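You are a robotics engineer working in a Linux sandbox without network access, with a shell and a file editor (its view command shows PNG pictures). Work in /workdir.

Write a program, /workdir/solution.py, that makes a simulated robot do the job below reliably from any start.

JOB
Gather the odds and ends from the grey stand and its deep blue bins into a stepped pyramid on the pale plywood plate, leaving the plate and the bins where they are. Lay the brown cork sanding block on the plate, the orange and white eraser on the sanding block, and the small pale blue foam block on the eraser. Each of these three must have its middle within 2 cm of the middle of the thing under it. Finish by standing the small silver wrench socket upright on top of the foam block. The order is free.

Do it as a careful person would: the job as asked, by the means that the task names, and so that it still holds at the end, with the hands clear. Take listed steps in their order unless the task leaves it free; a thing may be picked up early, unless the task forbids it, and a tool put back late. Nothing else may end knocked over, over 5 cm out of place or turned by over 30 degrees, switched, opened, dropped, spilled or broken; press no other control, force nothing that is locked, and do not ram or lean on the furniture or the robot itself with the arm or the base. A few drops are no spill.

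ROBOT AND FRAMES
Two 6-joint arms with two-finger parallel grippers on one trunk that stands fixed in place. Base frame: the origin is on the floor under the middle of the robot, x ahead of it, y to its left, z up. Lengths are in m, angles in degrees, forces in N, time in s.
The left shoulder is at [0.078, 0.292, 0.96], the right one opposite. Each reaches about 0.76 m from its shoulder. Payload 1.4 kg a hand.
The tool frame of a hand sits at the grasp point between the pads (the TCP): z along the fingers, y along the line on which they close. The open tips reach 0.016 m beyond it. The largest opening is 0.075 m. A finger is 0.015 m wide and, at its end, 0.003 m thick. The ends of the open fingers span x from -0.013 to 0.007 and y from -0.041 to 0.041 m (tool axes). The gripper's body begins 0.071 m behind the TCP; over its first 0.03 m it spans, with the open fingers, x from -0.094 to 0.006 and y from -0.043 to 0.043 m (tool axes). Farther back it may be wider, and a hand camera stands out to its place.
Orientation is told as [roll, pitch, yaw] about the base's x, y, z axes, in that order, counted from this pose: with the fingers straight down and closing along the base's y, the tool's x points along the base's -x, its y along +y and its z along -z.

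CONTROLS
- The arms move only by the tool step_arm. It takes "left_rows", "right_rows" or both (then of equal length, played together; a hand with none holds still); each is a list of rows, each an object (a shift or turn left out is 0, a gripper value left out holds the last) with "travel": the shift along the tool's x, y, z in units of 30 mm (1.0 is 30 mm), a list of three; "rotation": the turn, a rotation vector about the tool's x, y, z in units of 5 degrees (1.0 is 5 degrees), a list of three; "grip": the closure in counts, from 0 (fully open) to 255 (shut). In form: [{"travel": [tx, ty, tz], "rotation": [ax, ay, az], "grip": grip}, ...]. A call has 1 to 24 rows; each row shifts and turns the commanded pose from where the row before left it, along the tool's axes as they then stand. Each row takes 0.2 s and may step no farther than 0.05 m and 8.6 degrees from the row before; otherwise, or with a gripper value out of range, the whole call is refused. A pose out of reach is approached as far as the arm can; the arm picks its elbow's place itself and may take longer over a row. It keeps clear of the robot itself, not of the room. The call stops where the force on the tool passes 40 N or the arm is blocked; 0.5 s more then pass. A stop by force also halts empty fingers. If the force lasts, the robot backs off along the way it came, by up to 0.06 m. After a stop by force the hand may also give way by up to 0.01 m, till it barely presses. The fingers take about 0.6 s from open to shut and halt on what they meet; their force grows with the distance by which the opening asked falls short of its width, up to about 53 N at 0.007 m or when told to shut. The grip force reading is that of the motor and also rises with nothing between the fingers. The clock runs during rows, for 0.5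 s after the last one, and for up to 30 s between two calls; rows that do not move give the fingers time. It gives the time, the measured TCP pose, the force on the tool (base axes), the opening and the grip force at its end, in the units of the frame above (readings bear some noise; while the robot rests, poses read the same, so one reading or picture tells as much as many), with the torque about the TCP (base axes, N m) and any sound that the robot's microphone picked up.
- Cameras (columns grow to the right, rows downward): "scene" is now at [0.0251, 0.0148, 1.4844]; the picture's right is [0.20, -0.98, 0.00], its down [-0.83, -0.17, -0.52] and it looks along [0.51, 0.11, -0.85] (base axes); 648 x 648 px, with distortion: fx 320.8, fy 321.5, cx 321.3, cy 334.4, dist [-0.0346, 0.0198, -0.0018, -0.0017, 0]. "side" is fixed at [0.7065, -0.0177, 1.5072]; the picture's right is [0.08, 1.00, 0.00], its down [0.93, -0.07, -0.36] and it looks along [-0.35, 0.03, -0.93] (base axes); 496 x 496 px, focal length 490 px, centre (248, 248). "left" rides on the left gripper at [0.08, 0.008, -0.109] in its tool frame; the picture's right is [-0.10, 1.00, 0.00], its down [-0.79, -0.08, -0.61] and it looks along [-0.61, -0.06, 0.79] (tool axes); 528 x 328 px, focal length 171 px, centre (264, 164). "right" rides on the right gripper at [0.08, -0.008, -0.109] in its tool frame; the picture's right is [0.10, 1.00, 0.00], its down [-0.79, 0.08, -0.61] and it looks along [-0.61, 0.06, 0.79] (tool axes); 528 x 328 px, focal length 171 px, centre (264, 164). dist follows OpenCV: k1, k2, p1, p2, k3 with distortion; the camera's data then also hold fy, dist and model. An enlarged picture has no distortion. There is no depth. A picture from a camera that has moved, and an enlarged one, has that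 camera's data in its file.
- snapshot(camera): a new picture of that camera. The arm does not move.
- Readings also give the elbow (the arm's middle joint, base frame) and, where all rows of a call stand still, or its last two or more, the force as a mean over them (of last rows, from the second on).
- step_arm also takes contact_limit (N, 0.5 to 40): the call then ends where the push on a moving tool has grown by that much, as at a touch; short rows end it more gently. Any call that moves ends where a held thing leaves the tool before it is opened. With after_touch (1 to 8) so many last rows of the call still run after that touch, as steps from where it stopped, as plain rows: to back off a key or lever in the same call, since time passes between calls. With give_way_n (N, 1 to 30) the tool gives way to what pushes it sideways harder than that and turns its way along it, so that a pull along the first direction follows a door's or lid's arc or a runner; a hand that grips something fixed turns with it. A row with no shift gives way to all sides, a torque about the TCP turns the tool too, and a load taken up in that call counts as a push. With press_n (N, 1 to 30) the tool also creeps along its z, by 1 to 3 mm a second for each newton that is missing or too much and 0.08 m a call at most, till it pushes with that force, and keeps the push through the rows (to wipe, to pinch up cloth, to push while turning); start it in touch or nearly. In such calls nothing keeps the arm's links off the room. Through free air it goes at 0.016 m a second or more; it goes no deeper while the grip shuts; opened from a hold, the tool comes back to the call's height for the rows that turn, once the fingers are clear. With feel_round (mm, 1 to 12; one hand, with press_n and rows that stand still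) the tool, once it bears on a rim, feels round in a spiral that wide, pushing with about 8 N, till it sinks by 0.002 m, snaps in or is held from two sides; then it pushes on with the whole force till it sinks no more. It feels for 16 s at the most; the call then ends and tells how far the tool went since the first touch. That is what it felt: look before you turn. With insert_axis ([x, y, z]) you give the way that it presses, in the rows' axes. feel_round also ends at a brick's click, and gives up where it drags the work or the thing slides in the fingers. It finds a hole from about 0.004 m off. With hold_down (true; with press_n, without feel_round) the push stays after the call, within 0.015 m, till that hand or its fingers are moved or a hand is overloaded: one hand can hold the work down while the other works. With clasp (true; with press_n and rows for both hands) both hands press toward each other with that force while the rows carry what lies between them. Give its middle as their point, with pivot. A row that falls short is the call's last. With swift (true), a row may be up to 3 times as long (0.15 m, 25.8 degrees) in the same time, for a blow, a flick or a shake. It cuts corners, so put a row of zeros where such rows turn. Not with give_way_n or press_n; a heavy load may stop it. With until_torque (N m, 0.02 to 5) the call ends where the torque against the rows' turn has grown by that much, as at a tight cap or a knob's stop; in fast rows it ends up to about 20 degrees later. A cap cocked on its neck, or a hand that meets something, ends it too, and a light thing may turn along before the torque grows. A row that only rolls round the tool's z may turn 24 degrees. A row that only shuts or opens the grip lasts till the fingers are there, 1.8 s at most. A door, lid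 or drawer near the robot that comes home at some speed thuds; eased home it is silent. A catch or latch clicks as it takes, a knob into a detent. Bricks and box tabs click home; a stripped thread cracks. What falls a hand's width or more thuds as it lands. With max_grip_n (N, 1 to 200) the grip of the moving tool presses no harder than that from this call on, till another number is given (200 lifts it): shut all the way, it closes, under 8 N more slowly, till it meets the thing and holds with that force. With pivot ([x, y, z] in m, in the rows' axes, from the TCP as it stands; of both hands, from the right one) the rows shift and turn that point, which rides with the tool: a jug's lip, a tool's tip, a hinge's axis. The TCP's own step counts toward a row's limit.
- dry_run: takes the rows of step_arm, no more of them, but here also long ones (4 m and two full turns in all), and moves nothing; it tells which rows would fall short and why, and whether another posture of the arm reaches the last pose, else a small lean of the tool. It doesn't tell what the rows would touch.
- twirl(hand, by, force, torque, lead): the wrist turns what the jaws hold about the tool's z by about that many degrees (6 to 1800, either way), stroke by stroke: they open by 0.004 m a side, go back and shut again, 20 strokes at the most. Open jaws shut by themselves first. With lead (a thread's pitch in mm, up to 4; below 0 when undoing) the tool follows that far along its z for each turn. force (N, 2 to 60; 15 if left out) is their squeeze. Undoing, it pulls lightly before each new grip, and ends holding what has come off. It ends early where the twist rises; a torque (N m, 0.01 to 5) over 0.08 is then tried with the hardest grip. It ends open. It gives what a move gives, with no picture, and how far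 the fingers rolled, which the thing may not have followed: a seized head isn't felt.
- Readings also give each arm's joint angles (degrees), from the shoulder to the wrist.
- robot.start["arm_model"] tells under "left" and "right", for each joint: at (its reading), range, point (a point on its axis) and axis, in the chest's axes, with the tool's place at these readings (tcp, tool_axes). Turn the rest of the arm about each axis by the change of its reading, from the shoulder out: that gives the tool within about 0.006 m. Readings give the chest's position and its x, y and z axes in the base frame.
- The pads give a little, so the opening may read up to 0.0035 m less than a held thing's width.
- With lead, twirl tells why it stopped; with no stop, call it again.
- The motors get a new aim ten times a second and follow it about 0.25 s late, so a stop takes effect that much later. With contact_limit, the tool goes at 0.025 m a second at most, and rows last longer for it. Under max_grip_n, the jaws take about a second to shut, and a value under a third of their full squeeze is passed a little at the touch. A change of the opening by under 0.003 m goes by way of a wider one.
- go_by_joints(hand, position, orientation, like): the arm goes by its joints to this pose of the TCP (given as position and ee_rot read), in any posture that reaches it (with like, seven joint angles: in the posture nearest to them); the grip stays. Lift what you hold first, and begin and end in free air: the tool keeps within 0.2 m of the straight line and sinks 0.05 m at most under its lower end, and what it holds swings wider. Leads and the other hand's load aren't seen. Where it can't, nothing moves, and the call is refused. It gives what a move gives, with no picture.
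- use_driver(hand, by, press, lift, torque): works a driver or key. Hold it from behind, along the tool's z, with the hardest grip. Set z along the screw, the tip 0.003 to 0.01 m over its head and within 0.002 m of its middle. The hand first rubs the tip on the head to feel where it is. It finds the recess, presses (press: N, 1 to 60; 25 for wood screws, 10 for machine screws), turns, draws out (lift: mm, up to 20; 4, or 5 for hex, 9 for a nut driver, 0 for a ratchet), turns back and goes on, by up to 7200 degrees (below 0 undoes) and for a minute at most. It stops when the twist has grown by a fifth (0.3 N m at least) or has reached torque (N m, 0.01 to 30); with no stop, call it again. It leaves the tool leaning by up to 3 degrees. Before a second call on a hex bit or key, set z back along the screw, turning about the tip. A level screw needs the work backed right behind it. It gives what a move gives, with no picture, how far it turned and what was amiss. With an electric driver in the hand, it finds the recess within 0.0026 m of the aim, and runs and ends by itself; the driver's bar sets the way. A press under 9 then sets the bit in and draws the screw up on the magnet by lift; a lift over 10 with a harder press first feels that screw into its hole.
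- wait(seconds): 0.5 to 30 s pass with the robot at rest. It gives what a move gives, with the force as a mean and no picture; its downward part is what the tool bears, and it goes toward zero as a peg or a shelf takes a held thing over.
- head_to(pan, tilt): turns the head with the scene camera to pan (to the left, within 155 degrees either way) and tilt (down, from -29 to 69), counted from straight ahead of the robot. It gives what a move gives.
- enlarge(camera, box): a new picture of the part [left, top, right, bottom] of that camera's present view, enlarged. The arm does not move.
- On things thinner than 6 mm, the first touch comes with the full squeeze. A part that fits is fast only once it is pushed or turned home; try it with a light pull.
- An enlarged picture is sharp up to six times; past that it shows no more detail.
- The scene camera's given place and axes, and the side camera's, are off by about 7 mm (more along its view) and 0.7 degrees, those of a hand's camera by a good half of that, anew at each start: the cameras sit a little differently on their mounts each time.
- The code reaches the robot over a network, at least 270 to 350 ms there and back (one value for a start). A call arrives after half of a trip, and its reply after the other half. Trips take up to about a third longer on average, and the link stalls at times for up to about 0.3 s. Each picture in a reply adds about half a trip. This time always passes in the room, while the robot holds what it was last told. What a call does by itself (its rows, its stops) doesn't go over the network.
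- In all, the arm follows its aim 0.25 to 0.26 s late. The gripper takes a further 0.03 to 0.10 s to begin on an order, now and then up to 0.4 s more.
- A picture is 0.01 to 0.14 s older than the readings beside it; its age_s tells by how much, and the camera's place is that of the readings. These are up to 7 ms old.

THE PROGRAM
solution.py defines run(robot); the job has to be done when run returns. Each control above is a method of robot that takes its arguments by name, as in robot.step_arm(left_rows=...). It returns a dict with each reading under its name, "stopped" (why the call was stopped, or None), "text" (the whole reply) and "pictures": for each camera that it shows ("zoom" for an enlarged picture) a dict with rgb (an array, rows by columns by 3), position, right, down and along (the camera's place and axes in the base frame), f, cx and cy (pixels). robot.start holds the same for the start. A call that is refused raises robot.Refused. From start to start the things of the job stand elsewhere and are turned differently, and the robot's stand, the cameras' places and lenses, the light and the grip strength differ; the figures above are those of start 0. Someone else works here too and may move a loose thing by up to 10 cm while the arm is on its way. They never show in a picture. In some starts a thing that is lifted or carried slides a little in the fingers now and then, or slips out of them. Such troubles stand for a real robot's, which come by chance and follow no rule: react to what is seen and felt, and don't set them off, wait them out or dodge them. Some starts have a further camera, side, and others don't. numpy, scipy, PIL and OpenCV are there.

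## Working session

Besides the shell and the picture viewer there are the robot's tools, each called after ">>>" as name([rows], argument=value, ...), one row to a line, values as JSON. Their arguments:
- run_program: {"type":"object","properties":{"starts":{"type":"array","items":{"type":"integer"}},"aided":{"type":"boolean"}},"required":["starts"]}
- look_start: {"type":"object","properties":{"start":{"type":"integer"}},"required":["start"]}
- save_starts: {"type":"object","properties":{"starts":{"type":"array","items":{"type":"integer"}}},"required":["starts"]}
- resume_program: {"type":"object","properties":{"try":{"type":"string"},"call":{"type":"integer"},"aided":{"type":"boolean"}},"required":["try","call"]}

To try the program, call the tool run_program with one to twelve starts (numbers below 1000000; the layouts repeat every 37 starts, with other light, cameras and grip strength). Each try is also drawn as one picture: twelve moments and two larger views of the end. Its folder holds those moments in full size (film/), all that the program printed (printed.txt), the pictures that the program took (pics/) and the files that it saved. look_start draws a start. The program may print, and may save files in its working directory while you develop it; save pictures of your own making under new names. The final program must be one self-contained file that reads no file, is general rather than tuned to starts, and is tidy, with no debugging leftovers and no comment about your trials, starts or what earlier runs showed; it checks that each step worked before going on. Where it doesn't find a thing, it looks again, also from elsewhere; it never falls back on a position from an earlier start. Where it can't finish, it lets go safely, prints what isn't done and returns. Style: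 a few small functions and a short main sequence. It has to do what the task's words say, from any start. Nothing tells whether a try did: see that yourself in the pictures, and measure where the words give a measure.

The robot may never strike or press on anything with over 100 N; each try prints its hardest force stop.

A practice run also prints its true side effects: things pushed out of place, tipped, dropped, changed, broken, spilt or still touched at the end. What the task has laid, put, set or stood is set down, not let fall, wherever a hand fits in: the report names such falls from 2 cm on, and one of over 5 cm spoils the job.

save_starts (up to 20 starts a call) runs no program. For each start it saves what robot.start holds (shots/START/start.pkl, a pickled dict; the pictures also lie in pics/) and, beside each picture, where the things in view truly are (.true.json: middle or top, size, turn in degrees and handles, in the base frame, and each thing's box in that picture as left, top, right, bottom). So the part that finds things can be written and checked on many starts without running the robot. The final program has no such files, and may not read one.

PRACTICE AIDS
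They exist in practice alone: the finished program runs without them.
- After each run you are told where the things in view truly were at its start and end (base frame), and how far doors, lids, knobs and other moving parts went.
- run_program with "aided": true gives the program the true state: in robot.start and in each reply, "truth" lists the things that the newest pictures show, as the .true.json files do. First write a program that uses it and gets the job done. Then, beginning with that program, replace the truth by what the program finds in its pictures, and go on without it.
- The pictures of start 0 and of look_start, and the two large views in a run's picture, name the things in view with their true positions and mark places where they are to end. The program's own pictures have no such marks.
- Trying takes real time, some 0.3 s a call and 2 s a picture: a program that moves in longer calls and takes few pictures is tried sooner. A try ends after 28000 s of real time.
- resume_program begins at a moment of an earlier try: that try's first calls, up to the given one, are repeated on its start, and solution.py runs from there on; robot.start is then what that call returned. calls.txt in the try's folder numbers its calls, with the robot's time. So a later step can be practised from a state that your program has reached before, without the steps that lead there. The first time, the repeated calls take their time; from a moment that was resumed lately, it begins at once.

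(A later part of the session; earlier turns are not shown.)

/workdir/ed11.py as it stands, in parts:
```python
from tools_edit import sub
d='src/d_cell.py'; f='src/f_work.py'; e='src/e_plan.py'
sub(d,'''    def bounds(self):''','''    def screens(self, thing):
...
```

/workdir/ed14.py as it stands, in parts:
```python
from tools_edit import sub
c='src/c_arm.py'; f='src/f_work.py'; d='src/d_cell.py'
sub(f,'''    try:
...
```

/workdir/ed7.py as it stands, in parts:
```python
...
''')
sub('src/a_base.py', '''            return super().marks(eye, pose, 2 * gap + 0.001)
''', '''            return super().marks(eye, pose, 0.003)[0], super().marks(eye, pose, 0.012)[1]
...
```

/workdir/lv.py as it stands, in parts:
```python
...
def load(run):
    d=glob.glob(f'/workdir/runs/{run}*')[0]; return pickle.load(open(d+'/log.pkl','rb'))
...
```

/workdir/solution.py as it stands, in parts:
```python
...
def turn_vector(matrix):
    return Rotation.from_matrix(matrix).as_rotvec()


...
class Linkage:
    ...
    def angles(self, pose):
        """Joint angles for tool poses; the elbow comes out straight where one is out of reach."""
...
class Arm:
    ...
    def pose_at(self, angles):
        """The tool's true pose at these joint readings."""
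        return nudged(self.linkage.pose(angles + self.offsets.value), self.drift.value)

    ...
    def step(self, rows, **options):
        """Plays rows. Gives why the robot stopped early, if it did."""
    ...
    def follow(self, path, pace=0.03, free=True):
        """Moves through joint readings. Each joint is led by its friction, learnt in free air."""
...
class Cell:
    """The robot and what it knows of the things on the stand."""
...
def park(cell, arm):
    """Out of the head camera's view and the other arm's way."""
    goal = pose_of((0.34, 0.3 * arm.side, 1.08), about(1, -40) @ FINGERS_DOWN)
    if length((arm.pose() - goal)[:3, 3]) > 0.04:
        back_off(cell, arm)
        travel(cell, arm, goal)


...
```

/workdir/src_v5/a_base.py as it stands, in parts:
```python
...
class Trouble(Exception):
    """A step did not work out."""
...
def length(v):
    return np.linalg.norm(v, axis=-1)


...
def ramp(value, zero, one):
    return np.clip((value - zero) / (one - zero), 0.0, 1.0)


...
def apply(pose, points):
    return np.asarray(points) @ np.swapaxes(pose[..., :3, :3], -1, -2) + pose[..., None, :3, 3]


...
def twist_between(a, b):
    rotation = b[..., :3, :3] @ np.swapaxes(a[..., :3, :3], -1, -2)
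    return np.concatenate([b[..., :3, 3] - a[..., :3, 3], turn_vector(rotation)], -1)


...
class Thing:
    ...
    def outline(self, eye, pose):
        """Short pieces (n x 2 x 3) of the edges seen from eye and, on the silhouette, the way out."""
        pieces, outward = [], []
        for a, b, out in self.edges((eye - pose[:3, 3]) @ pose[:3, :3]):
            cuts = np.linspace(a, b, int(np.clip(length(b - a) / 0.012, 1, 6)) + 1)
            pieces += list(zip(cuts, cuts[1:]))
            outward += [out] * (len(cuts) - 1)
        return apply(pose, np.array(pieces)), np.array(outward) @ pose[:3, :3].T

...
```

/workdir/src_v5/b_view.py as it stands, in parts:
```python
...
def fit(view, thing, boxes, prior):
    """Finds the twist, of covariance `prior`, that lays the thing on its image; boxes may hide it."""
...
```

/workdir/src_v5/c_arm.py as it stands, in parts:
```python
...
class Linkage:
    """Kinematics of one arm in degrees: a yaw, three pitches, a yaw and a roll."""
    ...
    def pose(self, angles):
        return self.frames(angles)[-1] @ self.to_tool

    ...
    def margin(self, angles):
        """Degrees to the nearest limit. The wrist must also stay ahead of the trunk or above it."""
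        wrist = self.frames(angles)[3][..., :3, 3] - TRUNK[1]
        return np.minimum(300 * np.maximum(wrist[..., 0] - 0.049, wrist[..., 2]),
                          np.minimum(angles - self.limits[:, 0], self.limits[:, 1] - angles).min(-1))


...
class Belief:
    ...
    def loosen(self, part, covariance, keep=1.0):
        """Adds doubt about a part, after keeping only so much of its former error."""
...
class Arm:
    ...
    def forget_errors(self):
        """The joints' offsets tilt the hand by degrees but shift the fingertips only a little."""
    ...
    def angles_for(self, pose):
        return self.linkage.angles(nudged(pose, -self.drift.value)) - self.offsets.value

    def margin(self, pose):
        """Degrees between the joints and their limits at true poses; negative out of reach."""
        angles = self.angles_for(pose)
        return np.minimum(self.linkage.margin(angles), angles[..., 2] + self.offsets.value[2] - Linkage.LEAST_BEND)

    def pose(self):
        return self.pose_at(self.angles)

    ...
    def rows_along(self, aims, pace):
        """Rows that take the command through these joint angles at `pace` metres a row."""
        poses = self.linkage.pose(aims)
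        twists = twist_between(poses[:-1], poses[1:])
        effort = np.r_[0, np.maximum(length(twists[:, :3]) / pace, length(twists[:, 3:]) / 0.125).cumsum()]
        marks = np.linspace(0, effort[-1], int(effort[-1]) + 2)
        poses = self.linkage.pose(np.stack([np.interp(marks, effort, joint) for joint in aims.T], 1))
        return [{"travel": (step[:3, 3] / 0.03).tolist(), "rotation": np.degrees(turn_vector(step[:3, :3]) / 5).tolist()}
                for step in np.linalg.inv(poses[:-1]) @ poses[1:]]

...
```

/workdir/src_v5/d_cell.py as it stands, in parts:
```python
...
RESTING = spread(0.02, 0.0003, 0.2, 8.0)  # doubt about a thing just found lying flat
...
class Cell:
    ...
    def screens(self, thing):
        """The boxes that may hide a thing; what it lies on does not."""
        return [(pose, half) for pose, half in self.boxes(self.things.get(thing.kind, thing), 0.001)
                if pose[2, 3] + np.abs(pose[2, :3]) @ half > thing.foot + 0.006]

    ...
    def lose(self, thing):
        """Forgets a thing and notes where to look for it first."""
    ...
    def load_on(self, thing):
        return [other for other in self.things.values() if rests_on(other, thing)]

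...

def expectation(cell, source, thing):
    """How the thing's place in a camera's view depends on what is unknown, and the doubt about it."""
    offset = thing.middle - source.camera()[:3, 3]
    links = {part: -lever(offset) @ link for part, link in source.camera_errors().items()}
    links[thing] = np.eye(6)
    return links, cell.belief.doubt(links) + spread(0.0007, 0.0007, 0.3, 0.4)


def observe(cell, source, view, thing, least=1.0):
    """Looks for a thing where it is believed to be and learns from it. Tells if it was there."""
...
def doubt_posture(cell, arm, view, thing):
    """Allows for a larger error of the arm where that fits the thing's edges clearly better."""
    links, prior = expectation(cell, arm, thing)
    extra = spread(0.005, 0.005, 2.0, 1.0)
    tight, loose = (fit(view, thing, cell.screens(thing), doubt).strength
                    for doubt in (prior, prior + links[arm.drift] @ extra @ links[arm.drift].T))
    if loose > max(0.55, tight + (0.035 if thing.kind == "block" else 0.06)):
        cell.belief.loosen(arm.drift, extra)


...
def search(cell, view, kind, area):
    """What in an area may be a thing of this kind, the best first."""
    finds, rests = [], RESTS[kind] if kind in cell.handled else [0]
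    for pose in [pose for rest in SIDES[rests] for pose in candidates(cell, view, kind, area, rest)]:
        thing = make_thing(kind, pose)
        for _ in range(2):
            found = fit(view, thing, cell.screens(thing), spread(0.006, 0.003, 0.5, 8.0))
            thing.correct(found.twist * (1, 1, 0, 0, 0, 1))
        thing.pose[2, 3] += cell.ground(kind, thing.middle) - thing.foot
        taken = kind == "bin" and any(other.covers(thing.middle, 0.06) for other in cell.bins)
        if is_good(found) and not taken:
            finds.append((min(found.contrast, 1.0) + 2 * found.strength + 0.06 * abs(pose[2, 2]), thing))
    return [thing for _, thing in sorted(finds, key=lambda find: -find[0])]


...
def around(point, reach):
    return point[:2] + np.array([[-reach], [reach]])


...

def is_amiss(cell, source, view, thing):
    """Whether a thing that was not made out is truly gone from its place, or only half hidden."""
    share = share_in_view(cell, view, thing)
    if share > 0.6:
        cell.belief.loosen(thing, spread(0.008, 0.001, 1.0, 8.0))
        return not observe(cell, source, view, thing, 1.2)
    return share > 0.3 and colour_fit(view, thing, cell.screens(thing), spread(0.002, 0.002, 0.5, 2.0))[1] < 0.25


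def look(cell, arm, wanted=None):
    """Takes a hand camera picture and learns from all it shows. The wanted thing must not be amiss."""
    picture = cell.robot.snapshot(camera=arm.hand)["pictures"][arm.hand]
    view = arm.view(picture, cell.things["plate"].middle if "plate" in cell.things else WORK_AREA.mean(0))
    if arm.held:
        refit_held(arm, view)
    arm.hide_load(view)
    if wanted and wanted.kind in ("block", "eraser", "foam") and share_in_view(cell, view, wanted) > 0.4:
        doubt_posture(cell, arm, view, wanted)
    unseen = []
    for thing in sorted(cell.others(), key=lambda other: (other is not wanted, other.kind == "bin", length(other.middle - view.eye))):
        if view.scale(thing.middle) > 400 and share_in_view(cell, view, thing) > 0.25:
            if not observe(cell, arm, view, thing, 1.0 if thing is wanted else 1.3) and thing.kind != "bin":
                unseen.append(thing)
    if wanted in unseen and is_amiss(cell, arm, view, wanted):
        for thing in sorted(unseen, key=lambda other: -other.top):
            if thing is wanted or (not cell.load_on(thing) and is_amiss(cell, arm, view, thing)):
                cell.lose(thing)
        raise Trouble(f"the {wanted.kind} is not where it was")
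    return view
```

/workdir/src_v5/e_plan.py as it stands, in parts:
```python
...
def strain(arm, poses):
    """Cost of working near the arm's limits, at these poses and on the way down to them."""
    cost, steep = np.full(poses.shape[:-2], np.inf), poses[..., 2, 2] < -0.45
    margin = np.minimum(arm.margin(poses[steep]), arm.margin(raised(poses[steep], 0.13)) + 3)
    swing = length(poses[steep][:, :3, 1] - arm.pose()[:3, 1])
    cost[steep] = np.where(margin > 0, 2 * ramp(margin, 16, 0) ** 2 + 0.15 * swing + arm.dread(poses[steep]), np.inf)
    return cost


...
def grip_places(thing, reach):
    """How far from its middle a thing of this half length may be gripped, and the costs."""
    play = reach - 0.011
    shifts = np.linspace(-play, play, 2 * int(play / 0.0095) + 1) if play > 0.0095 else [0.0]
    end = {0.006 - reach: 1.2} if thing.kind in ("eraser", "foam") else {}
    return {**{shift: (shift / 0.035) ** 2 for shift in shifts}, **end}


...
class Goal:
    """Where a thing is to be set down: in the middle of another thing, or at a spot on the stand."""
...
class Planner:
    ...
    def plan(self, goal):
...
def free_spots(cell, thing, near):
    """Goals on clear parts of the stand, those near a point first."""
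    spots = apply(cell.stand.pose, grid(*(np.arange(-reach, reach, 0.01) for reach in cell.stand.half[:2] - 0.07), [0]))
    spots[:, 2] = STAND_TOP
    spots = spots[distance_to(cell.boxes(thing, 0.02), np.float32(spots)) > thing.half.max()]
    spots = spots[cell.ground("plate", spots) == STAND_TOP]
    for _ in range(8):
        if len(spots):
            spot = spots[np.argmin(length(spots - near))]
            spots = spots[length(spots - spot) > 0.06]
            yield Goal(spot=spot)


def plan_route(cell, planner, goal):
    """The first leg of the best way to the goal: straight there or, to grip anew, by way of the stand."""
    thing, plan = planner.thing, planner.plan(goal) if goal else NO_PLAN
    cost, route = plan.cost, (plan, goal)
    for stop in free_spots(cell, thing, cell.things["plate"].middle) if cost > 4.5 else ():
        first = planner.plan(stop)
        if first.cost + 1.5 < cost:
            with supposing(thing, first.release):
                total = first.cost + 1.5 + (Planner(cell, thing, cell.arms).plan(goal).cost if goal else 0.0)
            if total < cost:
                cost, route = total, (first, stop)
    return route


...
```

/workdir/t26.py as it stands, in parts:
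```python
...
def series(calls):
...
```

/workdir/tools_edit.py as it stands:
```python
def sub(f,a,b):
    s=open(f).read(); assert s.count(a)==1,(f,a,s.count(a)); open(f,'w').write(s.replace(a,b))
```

```bash
cd /workdir && cat > t42.py <<'EOF'
# shoulder lag at the end of a move against the speed of its last row and the elbow's bend
import glob,pickle
from t26 import *
R=[]
for d in sorted(glob.glob('runs/02[012]_*')):
    calls,_=pickle.load(open(d+'/log.pkl','rb'))
    S=[s for s in series(calls) if not s['grip'] and not s['bad'] and len(s['path'])>=2 and np.abs(s['path'][-1]-s['path'][-2]).max()<1e-6]
    for s in S:
        P=np.vstack([s['a0'],s['path']]); v=P[-2]-P[-3]; e=s['a']-s['q']
        R.append((s['q'][2],v,e,len(P)-2,d,s['n'],s['q'][1]))
pickle.dump(R,open('/tmp/lag.pkl','wb'))
EOF
python t42.py; cat > t43.py <<'EOF'
import pickle,numpy as np
R=pickle.load(open('/tmp/lag.pkl','rb'))
b=np.array([r[0] for r in R]); v=np.array([r[1] for r in R]); e=np.array([r[2] for r in R]); N=np.array([r[3] for r in R])
ST=np.array([0,-.5,1,-.5,0,0])
for lo,hi in ((0,20),(20,28),(28,36),(36,50),(50,70),(70,130)):
    k=(b>=lo)&(b<hi); print('bend',lo,hi,k.sum())
    ee=e-e[:,2:3]*ST; vv=v-v[:,2:3]*ST
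    for a,c in ((-9,-3),(-3,-2),(-2,-1),(-1,-.3),(.3,1),(1,2),(2,3),(3,9)):
        j=k&(v[:,1]>=a)&(v[:,1]<c)
        if j.sum()>2: print(f'   v {a:4}..{c:4} n{j.sum():4d} e_sh {e[j,1].mean():5.2f}±{e[j,1].std():.2f} e_el {e[j,2].mean():5.2f}±{e[j,2].std():.2f}  resid sh {ee[j,1].mean():5.2f}±{ee[j,1].std():.2f} wr {ee[j,3].mean():5.2f}±{ee[j,3].std():.2f}')
EOF
python t43.py
```

```text
bend 0 20 46
   v   -2..  -1 n   3 e_sh -0.78±0.21 e_el -0.21±0.25  resid sh -0.88±0.33 wr -0.23±0.17
   v   -1..-0.3 n   3 e_sh -0.28±1.00 e_el -0.56±0.71  resid sh -0.56±0.73 wr  0.19±0.40
   v  0.3..   1 n   3 e_sh  1.06±0.73 e_el -1.27±1.23  resid sh  0.42±0.27 wr  0.04±0.06
   v    1..   2 n   9 e_sh  0.56±0.26 e_el -0.21±0.47  resid sh  0.45±0.35 wr -0.14±0.35
   v    2..   3 n  16 e_sh  0.74±0.88 e_el -0.66±1.25  resid sh  0.42±0.63 wr -0.13±0.46
   v    3..   9 n   7 e_sh -0.37±1.72 e_el -0.56±2.72  resid sh -0.65±0.47 wr -0.58±0.55
bend 20 28 145
   v   -3..  -2 n  19 e_sh -0.87±0.66 e_el -0.17±0.89  resid sh -0.95±0.50 wr  0.00±0.34
   v   -2..  -1 n  10 e_sh -1.11±0.49 e_el  0.03±0.97  resid sh -1.10±0.44 wr -0.12±0.40
   v   -1..-0.3 n   6 e_sh -1.06±0.37 e_el -0.04±0.71  resid sh -1.08±0.29 wr  0.06±0.17
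   v  0.3..   1 n  19 e_sh  0.75±0.35 e_el -0.21±0.60  resid sh  0.64±0.18 wr -0.07±0.20
   v    1..   2 n  36 e_sh  0.74±0.46 e_el -0.24±0.94  resid sh  0.62±0.16 wr -0.21±0.31
   v    2..   3 n  28 e_sh  0.77±0.52 e_el -0.39±0.98  resid sh  0.58±0.21 wr -0.26±0.44
   v    3..   9 n  15 e_sh  1.01±0.54 e_el -0.83±0.86  resid sh  0.59±0.27 wr  0.29±1.03
bend 28 36 266
   v   -3..  -2 n  25 e_sh -0.87±0.90 e_el -0.18±1.12  resid sh -0.95±0.49 wr  0.16±0.50
   v   -2..  -1 n  27 e_sh -0.97±0.41 e_el -0.08±0.69  resid sh -1.01±0.32 wr  0.18±0.30
   v   -1..-0.3 n  18 e_sh -0.59±0.57 e_el  0.05±0.66  resid sh -0.57±0.49 wr -0.02±0.28
   v  0.3..   1 n  31 e_sh  0.77±0.41 e_el -0.32±0.77  resid sh  0.61±0.39 wr -0.20±0.34
   v    1..   2 n  51 e_sh  0.88±0.38 e_el -0.62±0.78  resid sh  0.57±0.18 wr -0.30±0.34
   v    2..   3 n  36 e_sh  0.90±0.37 e_el -0.48±0.88  resid sh  0.66±0.22 wr -0.35±0.37
   v    3..   9 n  39 e_sh  0.71±0.49 e_el -0.27±0.85  resid sh  0.57±0.20 wr -0.39±0.43
bend 36 50 216
   v   -9..  -3 n   5 e_sh -1.05±0.50 e_el -0.87±1.26  resid sh -1.49±0.27 wr -0.22±0.13
   v   -3..  -2 n  12 e_sh -0.89±0.37 e_el  0.15±0.72  resid sh -0.82±0.19 wr  0.20±0.32
   v   -2..  -1 n  40 e_sh -1.16±0.39 e_el  0.16±0.58  resid sh -1.08±0.34 wr -0.02±0.40
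   v   -1..-0.3 n  17 e_sh -0.69±0.69 e_el -0.15±0.59  resid sh -0.77±0.54 wr -0.16±0.30
   v  0.3..   1 n  29 e_sh  0.71±0.41 e_el -0.23±0.67  resid sh  0.60±0.30 wr -0.17±0.31
   v    1..   2 n  52 e_sh  0.72±0.31 e_el -0.31±0.67  resid sh  0.56±0.17 wr -0.39±0.30
   v    2..   3 n  16 e_sh  0.72±0.45 e_el -0.25±0.76  resid sh  0.59±0.20 wr -0.39±0.32
   v    3..   9 n  25 e_sh  0.73±0.37 e_el -0.42±0.64  resid sh  0.52±0.16 wr -0.30±0.36
bend 50 70 268
   v   -9..  -3 n   5 e_sh -0.88±0.26 e_el  0.31±0.50  resid sh -0.72±0.20 wr -0.10±0.36
   v   -3..  -2 n  21 e_sh -1.03±0.27 e_el  0.36±0.47  resid sh -0.85±0.22 wr  0.16±0.36
   v   -2..  -1 n  40 e_sh -0.96±0.33 e_el  0.07±0.61  resid sh -0.92±0.22 wr  0.15±0.31
   v   -1..-0.3 n  13 e_sh -0.64±0.63 e_el  0.25±0.57  resid sh -0.52±0.53 wr -0.15±0.22
   v  0.3..   1 n  41 e_sh  0.78±0.30 e_el -0.30±0.51  resid sh  0.63±0.29 wr -0.35±0.38
   v    1..   2 n  53 e_sh  0.76±0.25 e_el -0.38±0.53  resid sh  0.57±0.17 wr -0.33±0.32
   v    2..   3 n  19 e_sh  0.68±0.28 e_el -0.41±0.46  resid sh  0.48±0.28 wr -0.26±0.39
   v    3..   9 n  32 e_sh  0.65±0.36 e_el -0.24±0.72  resid sh  0.53±0.25 wr -0.12±0.29
bend 70 130 568
   v   -9..  -3 n 140 e_sh -0.37±0.38 e_el  0.22±0.43  resid sh -0.26±0.33 wr  0.18±0.42
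   v   -3..  -2 n  62 e_sh -0.82±0.23 e_el  0.14±0.35  resid sh -0.75±0.18 wr  0.30±0.39
   v   -2..  -1 n  42 e_sh -0.87±0.23 e_el  0.15±0.30  resid sh -0.80±0.19 wr -0.03±0.35
   v   -1..-0.3 n  23 e_sh -0.47±0.46 e_el -0.16±0.42  resid sh -0.55±0.49 wr -0.13±0.34
   v  0.3..   1 n  56 e_sh  0.70±0.37 e_el -0.27±0.29  resid sh  0.56±0.36 wr -0.59±0.47
   v    1..   2 n  52 e_sh  0.64±0.20 e_el -0.33±0.35  resid sh  0.47±0.17 wr -0.36±0.27
   v    2..   3 n  81 e_sh  0.60±0.16 e_el -0.37±0.29  resid sh  0.41±0.17 wr -0.47±0.35
   v    3..   9 n  57 e_sh  0.67±0.22 e_el -0.11±0.46  resid sh  0.62±0.29 wr -0.33±0.36
```

```bash
cd /workdir && cat > t44.py <<'EOF'
from t26 import *
calls,_=load(sys.argv[1])
for s in series(calls):
    if int(sys.argv[2])<=s['n']<=int(sys.argv[3]):
        r=calls[s['n']][2]; J=np.array(r[s['h']+'_joint angles'])[[0,1,3,4,5]]
        print(s['n'],f"{s['t']-s['t0']:.1f}",len(s['path']),'a',s['a'][1:4],'q',s['q'][1:4],'J',J[1:4],'F',np.array(r[s['h']+'_contact_force']), 'cmd-read mm',(s['L'].pose(s['a'])-s['L'].pose(s['q']))[:3,3]*1000)
EOF
python t44.py 022_start72 18 70; python - <<'EOF'
import sys; sys.path.insert(0,'/workdir')
from lv import *
calls,_=load('022_start72')
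for n in (38,40,54): print(calls[n][2]['text'][:700]); print(calls[n][1])
EOF
```

```text
18 5.5 23 a [-7.61 34.36  8.59] q [-8.10 34.18  9.67] J [81.80 48.10 -4.20] F [-6.30 -2.80  2.60] cmd-read mm [-0.85  2.34 -3.57]
20 6.2 4 a [  0.02  28.43   7.30] q [-0.24 27.98  8.44] J [89.80 41.70 -5.30] F [-10.40  -5.80   3.40] cmd-read mm [-0.72  0.70 -2.63]
22 1.9 2 a [  2.47  22.32  13.32] q [  2.77  21.54  13.27] J [92.60 35.60 -0.60] F [ 5.70  2.30 -1.60] cmd-read mm [-2.89  0.21 -2.07]
23 1.4 3 a [  7.00  18.45  11.59] q [  7.49  15.65  13.32] J [97.40 29.60 -0.60] F [ 4.20  1.40 -0.60] cmd-read mm [-5.46 -1.81 -8.55]
25 2.7 6 a [-4.38 27.51 13.47] q [-2.34 26.63 14.08] J [ 87.60  40.40   0.30] F [-4.00 -2.80 -0.40] cmd-read mm [  5.54   4.53  19.15]
26 1.4 2 a [-6.73 29.52 14.39] q [-5.77 29.57 13.19] J [84.20 43.50 -0.70] F [ 3.30  1.10 -2.80] cmd-read mm [-0.08  1.70  8.10]
27 2.1 6 a [-16.03  20.92  61.32] q [-13.97  20.19  61.24] J [ 76.10  33.80  47.60] F [ 3.80  1.60 -2.30] cmd-read mm [  2.22   2.86  16.16]
29 9.8 6 a [-12.08  37.64  18.66] q [-11.67  36.55  20.00] J [ 78.20  50.50   6.10] F [-7.70 -3.80  1.60] cmd-read mm [ 1.60 -2.22  0.76]
31 4.5 2 a [-7.98 36.07 12.36] q [-8.09 34.81 13.59] J [81.90 48.70 -0.20] F [-1.00 -1.10  1.50] cmd-read mm [-3.70  0.29 -6.27]
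33 6.1 3 a [-3.24 33.52  6.83] q [-3.84 33.59  7.76] J [86.10 47.50 -6.10] F [-6.00 -2.80  3.30] cmd-read mm [-0.50  1.47 -3.68]
35 1.9 2 a [-1.74 30.28  9.70] q [-2.10 29.87  9.96] J [87.80 43.70 -3.80] F [-2.90 -1.90  1.10] cmd-read mm [-3.39 -0.06 -6.11]
36 1.4 3 a [  3.83  25.44   8.06] q [  3.45  24.59   9.59] J [93.40 38.40 -4.20] F [-2.30 -1.50  3.00] cmd-read mm [-2.29  0.78 -5.61]
38 1.8 2 a [  7.48  17.37  14.21] q [  9.57  15.20  16.14] J [ 99.60  28.90   2.40] F [ 9.80  4.80 -6.80] cmd-read mm [  6.04   4.07  14.27]
39 1.7 4 a [  4.07  19.87  11.68] q [  4.65  22.06  11.18] J [94.70 35.80 -2.60] F [-5.40 -1.60 -0.20] cmd-read mm [ 11.05   5.86  20.44]
40 2.0 6 a [ 15.58   5.47  15.91] q [ 17.89   3.05  18.12] J [ 107.90   16.80    4.40] F [ 3.00  0.00 -3.20] cmd-read mm [  7.59   6.30  15.65]
42 3.0 7 a [-4.24 26.97 14.22] q [-5.54 27.87 12.87] J [84.40 41.70 -1.00] F [-13.60  -5.50   5.30] cmd-read mm [ -4.61  -3.33 -12.79]
43 2.4 7 a [-19.04  25.52  58.51] q [-18.67  27.28  57.38] J [ 71.20  41.20  43.50] F [-0.90 -0.50 -2.20] cmd-read mm [  3.99   3.02  12.22]
45 12.2 4 a [-17.94  41.39  25.28] q [-19.36  41.98  25.38] J [ 70.60  55.80  11.50] F [-12.50  -5.10   3.70] cmd-read mm [ -2.19  -0.26 -11.26]
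47 5.4 6 a [-5.74 29.36 29.27] q [-6.18 28.89 29.54] J [ 83.70  42.80  15.70] F [ 0.10 -0.50  1.60] cmd-read mm [-4.39  0.40 -7.01]
49 2.1 3 a [  0.99  21.23  31.85] q [-0.14 21.96 30.99] J [ 89.80  35.80  17.20] F [ 2.70  0.00  0.40] cmd-read mm [-6.39  0.60 -9.27]
51 1.8 2 a [  2.70  17.84  34.43] q [  2.51  18.27  34.00] J [ 92.30  32.40  20.00] F [ 4.30  2.60 -1.60] cmd-read mm [-1.20  1.74 -0.24]
52 1.4 3 a [  0.87  18.57  33.38] q [  1.55  20.03  32.70] J [ 91.40  34.00  18.90] F [-0.30  1.00 -1.00] cmd-read mm [  7.56   5.12  14.79]
53 1.3 2 a [  0.47  18.32  34.00] q [  2.08  18.27  33.70] J [ 92.00  32.00  20.00] F [ 5.30  1.90 -5.20] cmd-read mm [  6.29   3.70  16.26]
54 2.0 6 a [ 10.12   8.22  35.68] q [ 11.37   8.56  36.58] J [ 101.20   22.70   22.60] F [ 7.60  3.50 -5.30] cmd-read mm [ 11.14   6.63  16.67]
56 3.0 7 a [-9.92 30.00 35.41] q [-11.24  32.00  33.43] J [ 78.80  45.70  19.70] F [-13.40  -5.60   2.90] cmd-read mm [-2.04 -2.71 -5.57]
57 1.8 4 a [-22.09  34.78  52.80] q [-21.92  37.31  51.49] J [ 68.00  51.10  37.80] F [-7.30 -3.40 -1.90] cmd-read mm [  7.64   3.14  13.71]
59 9.9 4 a [-16.79  38.78  27.63] q [-17.18  38.64  28.05] J [ 72.70  52.60  14.20] F [-4.30 -3.00  1.90] cmd-read mm [-0.71 -0.03 -4.06]
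61 6.3 6 a [-7.84 34.55 22.32] q [-8.58 34.59 22.60] J [ 81.40  48.40   8.80] F [-4.30 -3.20  3.90] cmd-read mm [-2.70  0.16 -7.00]
63 2.1 3 a [-7.82 35.48 24.14] q [-8.57 35.06 23.50] J [ 81.30  49.00   9.70] F [-0.70 -0.40  2.00] cmd-read mm [ -9.15  -0.75 -11.84]
64 1.7 4 a [-2.14 30.27 22.42] q [-3.11 31.10 22.73] J [ 86.80  45.10   8.80] F [-3.50 -2.40  2.60] cmd-read mm [-0.61  2.56 -4.66]
66 1.8 2 a [-1.41 28.69 24.28] q [-2.30 29.70 23.48] J [ 87.70  43.50   9.80] F [-10.00  -5.10   5.30] cmd-read mm [-2.87  1.12 -4.94]
67 1.3 2 a [-1.43 28.52 24.29] q [-2.05 29.06 23.78] J [ 88.00  42.80  10.10] F [ 0.90 -0.80  0.60] cmd-read mm [-2.88  0.91 -4.22]
68 1.6 4 a [  4.88  22.33  23.52] q [  4.18  22.79  24.06] J [ 94.00  36.90  10.10] F [-6.40 -2.80  3.30] cmd-read mm [-0.23  1.57 -3.41]
70 1.9 2 a [  6.13  19.79  25.40] q [  5.70  19.68  25.35] J [ 95.60  33.60  11.50] F [ 4.20  1.40 -0.10] cmd-read mm [-3.57 -0.56 -5.30]
t: 94.0
left_position: [0.3394, 0.2976, 1.0841]
left_ee_rot: [-1.8, -41.1, 2.5]
left_contact_force: [1.1, -0.5, 0.4]
left_wrist_torque: [0.08, 0.06, 0.0]
left_grip_width: 0.0753
left_finger_force: 0.1
left_joint angles: [0.2, -22.6, 0.0, 105.4, 56.0, 90.0, 2.0]
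left_elbow: [-0.0211, 0.3015, 1.2043]
right_position: [0.6657, -0.0301, 0.6212]
right_ee_rot: [9.5, -49.0, 1.0]
right_contact_force: [9.8, 4.8, -6.8]
right_wrist_torque: [0.0, 0.14, 0.01]
right_grip_width: 0.0752
right_finger_force: 0.0
right_joint angles: [25.2, 99.6, 0.0, 28.9, 2.4, 98.8, 15.8]
right_elbow: [0.3126, -0.1779, 0.9133]
right joints allow a turn about the tool's z of: [100.0, -130.0]
chest position: [-0.0, -0.0, 0.9601]
{'right_rows': [{'travel': [0.09312693642839302, 0.010494978923686338, 0.12030459633217047], 'rotation': [0.19589086471572187, 0.29454496449448575, -0.2753529800307718]}, {}]}
t: 97.7
left_position: [0.3394, 0.2976, 1.084]
left_ee_rot: [-1.8, -41.1, 2.5]
left_contact_force: [1.0, -0.3, 0.7]
left_wrist_torque: [0.06, 0.09, -0.02]
left_grip_width: 0.0753
left_finger_force: 0.0
left_joint angles: [0.1, -22.6, 0.0, 105.4, 56.0, 90.0, 2.0]
left_elbow: [-0.0211, 0.3015, 1.2043]
right_position: [0.6686, -0.0279, 0.6047]
right_ee_rot: [10.8, -50.7, -0.2]
right_contact_force: [3.0, 0.0, -3.2]
right_wrist_torque: [-0.08, 0.11, 0.02]
right_grip_width: 0.0752
right_finger_force: 0.2
right_joint angles: [25.3, 107.9, 0.0, 16.8, 4.4, 99.1, 16.1]
right_elbow: [0.3075, -0.1831, 0.8774]
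right joints allow a turn about the tool's z of: [100.0, 0.0]
chest position: [-0.0, -0.0, 0.96
{'right_rows': [{'travel': [0.2988350377826003, -0.08141236594145299, 0.03944690398998789], 'rotation': [0.039434060111668896, 0.12332300463399129, -0.015117067745016534]}, {'travel': [0.29108929642076564, -0.05007922600125369, 0.07314204287183676], 'rotation': [0.020713833761404114, 0.10464615214915936, -0.022986022974500937]}, {'travel': [0.26137295226562607, 0.030380413450367454, 0.16805573987512074], 'rotation': [-0.03604883338038545, 0.01721277858275928, -0.03422057780716898]}, {'travel': [0.2558852195995868, -0.020019987807170146, 0.17772859051684206], 'rotation': [-0.01572101621879261, 0.014208090817498159, -0.01929062386073268]}, {'travel': [0.2604073953005659, -0.02302404686690777, 0.17058580538438137], 'rotation': [-0.015612269190413334, 0.014310525669320492, -0.01925988862617452]}, {}]}
t: 129.3
left_position: [0.3393, 0.2977, 1.0838]
left_ee_rot: [-1.8, -41.1, 2.6]
left_contact_force: [0.0, -0.2, 1.3]
left_wrist_torque: [0.03, 0.06, -0.03]
left_grip_width: 0.0753
left_finger_force: 0.1
left_joint angles: [0.1, -22.6, 0.0, 105.5, 56.0, 89.9, 2.0]
left_elbow: [-0.0211, 0.3015, 1.2043]
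right_position: [0.6135, -0.0347, 0.5981]
right_ee_rot: [8.4, -32.7, 3.7]
right_contact_force: [7.6, 3.5, -5.3]
right_wrist_torque: [-0.02, 0.09, -0.04]
right_grip_width: 0.0752
right_finger_force: 0.0
right_joint angles: [25.3, 101.2, 0.0, 22.7, 22.6, 93.5, 18.0]
right_elbow: [0.3089, -0.1805, 0.9071]
right joints allow a turn about the tool's z of: [100.0, -140.0]
chest position: [-0.0, -0.0,
{'right_rows': [{'travel': [0.2585012894276114, -0.07157511438187966, 0.15356337218633184], 'rotation': [0.04414869865279933, 0.13329621428051153, -0.008073787689412694]}, {'travel': [0.25904107451630853, -0.07185242072600927, 0.15316125783885934], 'rotation': [0.04419625267221678, 0.13327841675960284, -0.00810098616238062]}, {'travel': [0.19090656721718613, -0.031234155021562956, 0.2392132984914262], 'rotation': [-0.0059681053207437116, -0.0008906611826023496, -0.0488705315086675]}, {'travel': [0.18326786785141844, -0.03913487648299907, 0.24594375956205525], 'rotation': [-0.0069665258372468624, -0.014876857692530044, -0.046830824278786175]}, {'travel': [0.18702543520741077, -0.04221875242157493, 0.24260864220708075], 'rotation': [-0.006245428816849253, -0.015147389965877254, -0.04613415609534799]}, {}]}
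```

```bash
cd /workdir && sed -n 30,45p runs/022_start72/calls.txt | cut -c1-150; python - <<'EOF'
import sys; sys.path.insert(0,'/workdir')
from lv import *
calls,_=load('022_start72')
R=[calls[n][1]['right_rows'] for n in (38,39,40)]
open('/workdir/solution.py','w').write(f'''
import numpy as np
R={R!r}
def run(robot):
    def show(r): print(r["t"], r["right_position"], r["right_joint angles"], r["right_contact_force"])
    for rows in R:
        fine=[{{k:[x/5 for x in v] for k,v in row.items()}} for row in rows[:-1] for _ in range(5)]+[{{}}]
        for k in range(0,len(fine),24): r=robot.step_arm(right_rows=fine[k:k+24])
        show(r)
''')
for n in (38,39,40): r=calls[n][2]; print(r["t"], r["right_position"], r["right_joint angles"], r["right_contact_force"])
EOF
```

```text
30 78.6 s snapshot
31 82.8 s step_arm
32 83.1 s snapshot
33 88.9 s step_arm
34 89.2 s snapshot
35 90.8 s step_arm
36 92.2 s step_arm
37 92.5 s snapshot
38 94.0 s step_arm
39 95.7 s step_arm
40 97.7 s step_arm
41 98.1 s snapshot
42 100.7 s step_arm
43 103.1 s step_arm
44 103.4 s snapshot
45 115.3 s step_arm
94.0 [0.6657, -0.0301, 0.6212] [25.2, 99.6, 0.0, 28.9, 2.4, 98.8, 15.8] [9.8, 4.8, -6.8]
95.7 [0.6744, -0.0277, 0.6444] [25.1, 94.7, 0.0, 35.8, -2.6, 99.0, 16.1] [-5.4, -1.6, -0.2]
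97.7 [0.6686, -0.0279, 0.6047] [25.3, 107.9, 0.0, 16.8, 4.4, 99.1, 16.1] [3.0, 0.0, -3.2]
```

>>> resume_program(try="022_start72", call=37, aided=true)

```text
start 72: the program ran to its end; ended at 106 s after 4 calls; force stops 0; side effects: none; picture: runs/023_start72/film.png
truly, at the start (base frame, m): sanding block middle [0.671, -0.023, 0.615], turned 180.0 degrees; plywood hatch blank middle [0.413, -0.082, 0.606], turned 163.0 degrees; eraser middle [0.349, 0.15, 0.61], turned 180.0 degrees; foam offcut middle [0.519, 0.13, 0.615], turned 180.0 degrees; wrench socket middle [0.506, -0.241, 0.614], turned 175.0 degrees; tubing bin middle [0.349, 0.15, 0.662], turned 180.0 degrees; spares bin middle [0.519, 0.15, 0.662], turned 180.0 degrees; maroon dust sheet middle [0.296, 0.452, 0.67], its own corners [[0.617, 0.487, 0.369], [-0.012, 0.473, 0.392], [-0.036, 0.441, 0.469], [0.619, 0.422, 0.493]], 8% lying open; blue parts bin middle [0.748, 0.155, 0.637], turned -169.0 degrees; spanner middle [0.75, 0.14, 0.608], turned -92.0 degrees
truly, at the end (base frame, m): sanding block middle [0.67, -0.024, 0.615], turned -179.0 degrees; plywood hatch blank middle [0.413, -0.082, 0.606], turned 163.0 degrees; eraser middle [0.349, 0.15, 0.61], turned 180.0 degrees; foam offcut middle [0.519, 0.13, 0.615], turned 180.0 degrees; wrench socket middle [0.506, -0.241, 0.614], turned 175.0 degrees; spanner middle [0.75, 0.14, 0.608], turned -92.0 degrees; blue parts bin middle [0.748, 0.155, 0.637], turned -169.0 degrees; spares bin middle [0.519, 0.15, 0.662], turned 180.0 degrees; tubing bin middle [0.349, 0.15, 0.662], turned 180.0 degrees; maroon dust sheet middle [0.296, 0.452, 0.67], its own corners [[0.617, 0.487, 0.369], [-0.012, 0.472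, 0.392], [-0.036, 0.441, 0.469], [0.619, 0.422, 0.493]], 8% lying open
94.7 [0.6754, -0.0265, 0.6395] [25.2, 97.8, 0.0, 29.8, 1.1, 99.3, 15.9] [4.9, 1.5, -1.5]
98.8 [0.6788, -0.0252, 0.6507] [25.2, 94.7, 0.0, 34.9, -2.8, 99.2, 16.0] [-0.5, -0.5, -1.3]
105.8 [0.6755, -0.0233, 0.6185] [25.4, 103.9, 0.0, 23.3, -0.5, 99.2, 16.0] [5.6, 2.5, -4.0]
```

```bash
cd /workdir && cat > exp4.py <<'EOF'


def run(robot):
    cell = Cell(robot)
    np.set_printoptions(precision=2, suppress=True, linewidth=200, floatmode='fixed', sign=' ')
    arm = cell.arms[1]
    park(cell, cell.arms[0]); park(cell, arm)
    A = np.array([25.0, -16.0, 32.0, 22.0, 3.0, 0.0]); A[5] = arm.angles[5]
    arm.follow(np.linspace(arm.angles, A, 30), free=False)
    print(arm.linkage.pose(A)[:3, 3])
    def go(to, marks):
        poses = arm.linkage.pose(arm.aim + np.r_[0, marks][:, None] * (to - arm.aim))
        rows = [{"travel": (s[:3, 3] / 0.03).tolist(), "rotation": np.degrees(turn_vector(s[:3, :3]) / 5).tolist()} for s in np.linalg.inv(poses[:-1]) @ poses[1:]]
        arm.step(rows + [{}]); arm.aim = to
        e = to - arm.angles
        return (e - e[2] * arm.STRETCH)[[1, 3]], e[2], (arm.pose() - arm.pose_at(to))[2, 3] * 1000
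    def ease(n): t = np.arange(1, n + 1) / n; return 3 * t ** 2 - 2 * t ** 3
    def lin(n): return np.arange(1, n + 1) / n
    out = {}
    for name, marks in (('lin1', lin(1)), ('lin2', lin(2)), ('lin3', lin(3)), ('lin5', lin(5)), ('lin8', lin(8)), ('lin15', lin(15)), ('ease5', ease(5)), ('ease8', ease(8))):
        for D in (np.array([0, 9.6, -12, 2.4, 0, 0]), np.array([0, 3.6, -8, 5, 0, 0])):
            if name == 'lin1' and D[1] > 5: continue
            r = [[go(A + D, marks), go(A, marks)] for _ in range(2)]
            print(name, D[1], 'down z', np.array([x[0][2] for x in r]), 'sh', np.array([x[0][0][0] for x in r]), 'up z', np.array([x[1][2] for x in r]), 'sh', np.array([x[1][0][0] for x in r]))
    park(cell, arm)
EOF
cat src/*.py exp4.py > solution.py
```

```text
(no output)
```

>>> run_program(starts=[72,41], aided=true)

```text
start 72: the program ran to its end; ended at 154 s after 64 calls; force stops 0; side effects: none; picture: runs/024_start72/film.png
truly, at the start (base frame, m): sanding block middle [0.671, -0.023, 0.615], turned 180.0 degrees; plywood hatch blank middle [0.413, -0.082, 0.606], turned 163.0 degrees; eraser middle [0.349, 0.15, 0.61], turned 180.0 degrees; foam offcut middle [0.519, 0.13, 0.615], turned 180.0 degrees; wrench socket middle [0.506, -0.241, 0.614], turned 175.0 degrees; tubing bin middle [0.349, 0.15, 0.662], turned 180.0 degrees; spares bin middle [0.519, 0.15, 0.662], turned 180.0 degrees; maroon dust sheet middle [0.296, 0.452, 0.67], its own corners [[0.617, 0.487, 0.369], [-0.012, 0.473, 0.392], [-0.036, 0.441, 0.469], [0.619, 0.422, 0.493]], 8% lying open; blue parts bin middle [0.748, 0.155, 0.637], turned -169.0 degrees; spanner middle [0.75, 0.14, 0.608], turned -92.0 degrees
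truly, at the end (base frame, m): sanding block middle [0.671, -0.023, 0.615], turned 180.0 degrees; plywood hatch blank middle [0.413, -0.082, 0.606], turned 163.0 degrees; eraser middle [0.349, 0.15, 0.61], turned 180.0 degrees; foam offcut middle [0.519, 0.13, 0.615], turned 180.0 degrees; wrench socket middle [0.506, -0.241, 0.614], turned 175.0 degrees; maroon dust sheet middle [0.296, 0.452, 0.67], its own corners [[0.617, 0.487, 0.369], [-0.012, 0.472, 0.392], [-0.036, 0.441, 0.469], [0.619, 0.422, 0.493]], 8% lying open
[ 0.67 -0.01  0.78]
lin1 3.6 down z [  6.73  15.73] sh [ 0.53  1.14] up z [-12.92 -16.32] sh [-1.05 -1.20]
lin2 9.6 down z [ 4.49  8.99] sh [ 0.54  0.86] up z [-12.22 -17.62] sh [-1.14 -1.54]
lin2 3.6 down z [ 13.93   9.83] sh [ 0.97  0.81] up z [-18.12 -21.42] sh [-1.44 -1.62]
lin3 9.6 down z [ 0.29  9.59] sh [ 0.32  0.92] up z [-10.82 -21.52] sh [-1.10 -1.93]
lin3 3.6 down z [ 6.93  3.83] sh [ 0.54  0.30] up z [-13.62 -10.32] sh [-1.05 -0.90]
lin5 9.6 down z [ 9.19  6.29] sh [ 0.88  0.61] up z [-17.42 -10.02] sh [-1.68 -1.16]
lin5 3.6 down z [ 3.63  1.83] sh [ 0.25  0.09] up z [-10.22  -9.42] sh [-0.82 -0.77]
lin8 9.6 down z [ 4.69  8.39] sh [ 0.69  0.93] up z [-7.62 -7.22] sh [-0.91 -0.89]
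lin8 3.6 down z [ 2.13  2.53] sh [ 0.20  0.19] up z [-8.52 -9.12] sh [-0.61 -0.72]
lin15 9.6 down z [ 6.09  4.59] sh [ 0.72  0.64] up z [-10.02  -9.82] sh [-0.99 -0.97]
lin15 3.6 down z [ 2.63  4.23] sh [ 0.16  0.31] up z [-11.72  -7.62] sh [-0.97 -0.58]
ease5 9.6 down z [ 12.39  11.39] sh [ 1.12  0.99] up z [-17.22 -19.62] sh [-1.63 -1.77]
ease5 3.6 down z [ 3.53  6.93] sh [ 0.24  0.53] up z [-11.42 -12.02] sh [-0.87 -1.04]
ease8 9.6 down z [ 6.19  9.29] sh [ 0.75  0.88] up z [ -8.32 -11.82] sh [-0.97 -1.21]
ease8 3.6 down z [ 2.83  5.73] sh [ 0.25  0.52] up z [-10.22  -6.72] sh [-0.86 -0.46]

start 41: the program ran to its end; ended at 155 s after 64 calls; force stops 0; side effects: none; picture: runs/024_start41/film.png
truly, at the start (base frame, m): sanding block middle [0.696, 0.052, 0.615], turned 180.0 degrees; plywood hatch blank middle [0.496, -0.086, 0.606], turned 108.0 degrees; eraser middle [0.337, 0.254, 0.61], turned 180.0 degrees; foam offcut middle [0.507, 0.234, 0.615], turned 180.0 degrees; wrench socket middle [0.382, -0.022, 0.614], turned 92.0 degrees; tubing bin middle [0.337, 0.254, 0.662], turned 180.0 degrees; spares bin middle [0.507, 0.254, 0.662], turned 180.0 degrees; maroon dust sheet middle [0.247, 0.501, 0.67], its own corners [[0.571, 0.532, 0.372], [-0.058, 0.516, 0.382], [-0.092, 0.474, 0.484], [0.566, 0.474, 0.492]], 7% lying open; blue parts bin middle [0.736, 0.259, 0.637], turned -169.0 degrees; spanner middle [0.738, 0.244, 0.608], turned -92.0 degrees
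truly, at the end (base frame, m): sanding block middle [0.696, 0.052, 0.615], turned 180.0 degrees; plywood hatch blank middle [0.496, -0.086, 0.606], turned 108.0 degrees; eraser middle [0.337, 0.254, 0.61], turned 180.0 degrees; foam offcut middle [0.507, 0.234, 0.615], turned 180.0 degrees; wrench socket middle [0.382, -0.022, 0.614], turned 92.0 degrees
[ 0.67 -0.01  0.78]
lin1 3.6 down z [  7.05  10.55] sh [ 0.50  0.81] up z [-15.92 -13.22] sh [-1.25 -1.00]
lin2 9.6 down z [ 9.02  7.42] sh [ 0.70  0.50] up z [ -9.62 -12.82] sh [-0.82 -0.99]
lin2 3.6 down z [ 14.35  15.95] sh [ 1.00  1.29] up z [-19.22 -20.72] sh [-1.54 -1.62]
lin3 9.6 down z [ 3.22  5.62] sh [ 0.20  0.45] up z [-9.02 -9.12] sh [-0.72 -0.69]
lin3 3.6 down z [  9.45  12.15] sh [ 0.64  0.82] up z [-12.62 -14.42] sh [-0.97 -1.15]
lin5 9.6 down z [ 7.22  8.02] sh [ 0.59  0.56] up z [-10.62 -10.92] sh [-0.90 -0.90]
lin5 3.6 down z [ 7.15  9.85] sh [ 0.58  0.72] up z [-11.12 -14.32] sh [-0.81 -1.10]
lin8 9.6 down z [ 7.72  7.62] sh [ 0.61  0.65] up z [-11.22 -11.62] sh [-0.86 -0.88]
lin8 3.6 down z [ 8.45  7.05] sh [ 0.71  0.55] up z [-11.92 -11.42] sh [-0.91 -0.89]
lin15 9.6 down z [ 7.12  7.22] sh [ 0.58  0.59] up z [-12.12 -12.62] sh [-1.00 -1.02]
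lin15 3.6 down z [ 6.85  7.95] sh [ 0.44  0.65] up z [-11.82 -11.42] sh [-0.94 -0.85]
ease5 9.6 down z [ 5.82  7.52] sh [ 0.49  0.63] up z [ -9.02 -10.92] sh [-0.67 -0.83]
ease5 3.6 down z [ 9.25  7.45] sh [ 0.69  0.55] up z [-12.72 -15.22] sh [-1.00 -1.27]
ease8 9.6 down z [ 8.42  8.12] sh [ 0.59  0.58] up z [-12.42 -12.52] sh [-1.04 -1.06]
ease8 3.6 down z [ 7.05  7.95] sh [ 0.55  0.57] up z [-11.22 -12.92] sh [-0.79 -1.03]
```

```bash
cd /workdir && (python t14.py $(seq 0 36) > /tmp/plan_old.txt 2>&1; cat > ed15.py <<'EOF'
from tools_edit import sub
A,C,D,E,F=['src/'+n for n in ('a_base.py','c_arm.py','d_cell.py','e_plan.py','f_work.py')]
sub(A,"return apply(pose, np.array(pieces)), np.array(outward) @ pose[:3, :3].T","return apply(pose, np.reshape(pieces, (-1, 2, 3))), np.reshape(outward, (-1, 3)) @ pose[:3, :3].T")
sub(C,'''        """Degrees between the joints and their limits at true poses; negative out of reach."""
        angles = self.angles_for(pose)
        return np.minimum(self.linkage.margin(angles), angles[..., 2] + self.offsets.value[2] - Linkage.LEAST_BEND)
''','''        """Degrees between the joints and their limits at true poses. Those of a nearly straight elbow count for less."""
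        angles = self.angles_for(pose)
        spare = angles[..., 2] + min(self.offsets.value[2], 0) - Linkage.LEAST_BEND
        return np.minimum(self.linkage.margin(angles), np.minimum(spare, abs(spare) * (abs(spare) + 14) / 62))
''')
sub(C,'''        """Rows that take the command through these joint angles at `pace` metres a row."""
        poses = self.linkage.pose(aims)
        twists = twist_between(poses[:-1], poses[1:])
        effort = np.r_[0, np.maximum(length(twists[:, :3]) / pace, length(twists[:, 3:]) / 0.125).cumsum()]
''','''        """Rows through these joint angles at `pace` metres a row; slower with a stretched arm, which would swing."""
        poses = self.linkage.pose(aims)
        twists = twist_between(poses[:-1], poses[1:])
        bending = np.abs(np.diff(aims[:, 2])) * ramp(aims[1:, 2], 75, 40)
        effort = np.max([length(twists[:, :3]) / pace, length(twists[:, 3:]) / 0.125, bending / (100 * pace)], 0)
        effort = np.r_[0, effort.cumsum()]
''')
sub(D,'''def expectation(''','''def merit(found):
    return min(found.contrast, 1.0) + 2 * found.strength


def expectation(''')
sub(D,'''    tight, loose = (fit(view, thing, cell.screens(thing), doubt).strength
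                    for doubt in (prior, prior + links[arm.drift] @ extra @ links[arm.drift].T))
    if loose > max(0.55, tight + (0.035 if thing.kind == "block" else 0.06)):
        cell.belief.loosen(arm.drift, extra)
''','''    tight, loose = (fit(view, thing, cell.screens(thing), doubt)
                    for doubt in (prior, prior + links[arm.drift] @ extra @ links[arm.drift].T))
    if loose.contrast > 0.8 and loose.strength > max(0.55, tight.strength + (0.035 if thing.kind == "block" else 0.06)):
        cell.belief.loosen(arm.drift, extra)
''')
sub(D,"finds.append((min(found.contrast, 1.0) + 2 * found.strength + 0.06 * abs(pose[2, 2]), thing))","finds.append((merit(found) + 0.06 * abs(pose[2, 2]), thing))")
sub(D,'''def is_amiss(''','''def has_moved(cell, arm, view, thing):
    """Whether the picture shows the thing clearly better somewhere else."""
    here = fit(view, thing, cell.screens(thing), expectation(cell, arm, thing)[1])
    finds = search(cell, view, thing.kind, around(thing.middle, 0.11)) if merit(here) < 2.1 else []
    return any(length(other.middle - thing.middle - here.twist[:3]) > 0.022
               and merit(fit(view, other, cell.screens(other), RESTING / 10)) > max(2.0, merit(here) + 0.4) for other in finds[:1])


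def is_amiss(''')
sub(D,'''        doubt_posture(cell, arm, view, wanted)
    unseen = []
''','''        doubt_posture(cell, arm, view, wanted)
        if not cell.load_on(wanted) and has_moved(cell, arm, view, wanted):
            cell.lose(wanted)
            raise Trouble(f"the {wanted.kind} has been moved")
    seen, unseen = [], []
''')
sub(D,'''            if not observe(cell, arm, view, thing, 1.0 if thing is wanted else 1.3) and thing.kind != "bin":
                unseen.append(thing)
    if wanted in unseen and is_amiss(cell, arm, view, wanted):
        for thing in sorted(unseen, key=lambda other: -other.top):
            if thing is wanted or (not cell.load_on(thing) and is_amiss(cell, arm, view, thing)):
                cell.lose(thing)
''','''            (seen if observe(cell, arm, view, thing, 1.0 if thing is wanted else 1.3) else unseen).append(thing)
    if wanted in unseen and is_amiss(cell, arm, view, wanted):
        for thing in sorted(unseen, key=lambda other: -other.top):
            if thing is wanted or (thing.kind != "bin" and not cell.load_on(thing) and is_amiss(cell, arm, view, thing)):
                cell.lose(thing)
        if not seen and (wanted.kind == "plate" or len(unseen) > 2):
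            arm.forget_errors()
''')
sub(E,"end = {0.006 - reach: 1.2}","end = {0.006 - reach: 2.5}")
sub(E,"2 * ramp(margin, 16, 0) ** 2","3 * ramp(margin, 16, 0) ** 2")
sub(E,'''    for _ in range(8):
        if len(spots):
            spot = spots[np.argmin(length(spots - near))]
            spots = spots[length(spots - spot) > 0.06]
            yield Goal(spot=spot)
''','''    while len(spots):
        spot = spots[np.argmin(length(spots - near))]
        spots = spots[length(spots - spot) > 0.06]
        yield Goal(spot=spot)
''')
sub(E,'''    for stop in free_spots(cell, thing, cell.things["plate"].middle) if cost > 4.5 else ():
        first = planner.plan(stop)
''','''    for count, stop in enumerate(free_spots(cell, thing, cell.things["plate"].middle) if cost > 4.5 else ()):
        if count >= (8 if cost < np.inf else 20):
            break
        first = planner.plan(stop)
''')
EOF
python ed15.py && python t14.py $(seq 0 36) > /tmp/plan_new.txt 2>&1); paste -d'\n' /tmp/plan_old.txt /tmp/plan_new.txt | cut -c1-170
```

```text
Still running in the background as job /tmp/bash_jobs.1000/9a31401bb1cf (pid 9352).
```

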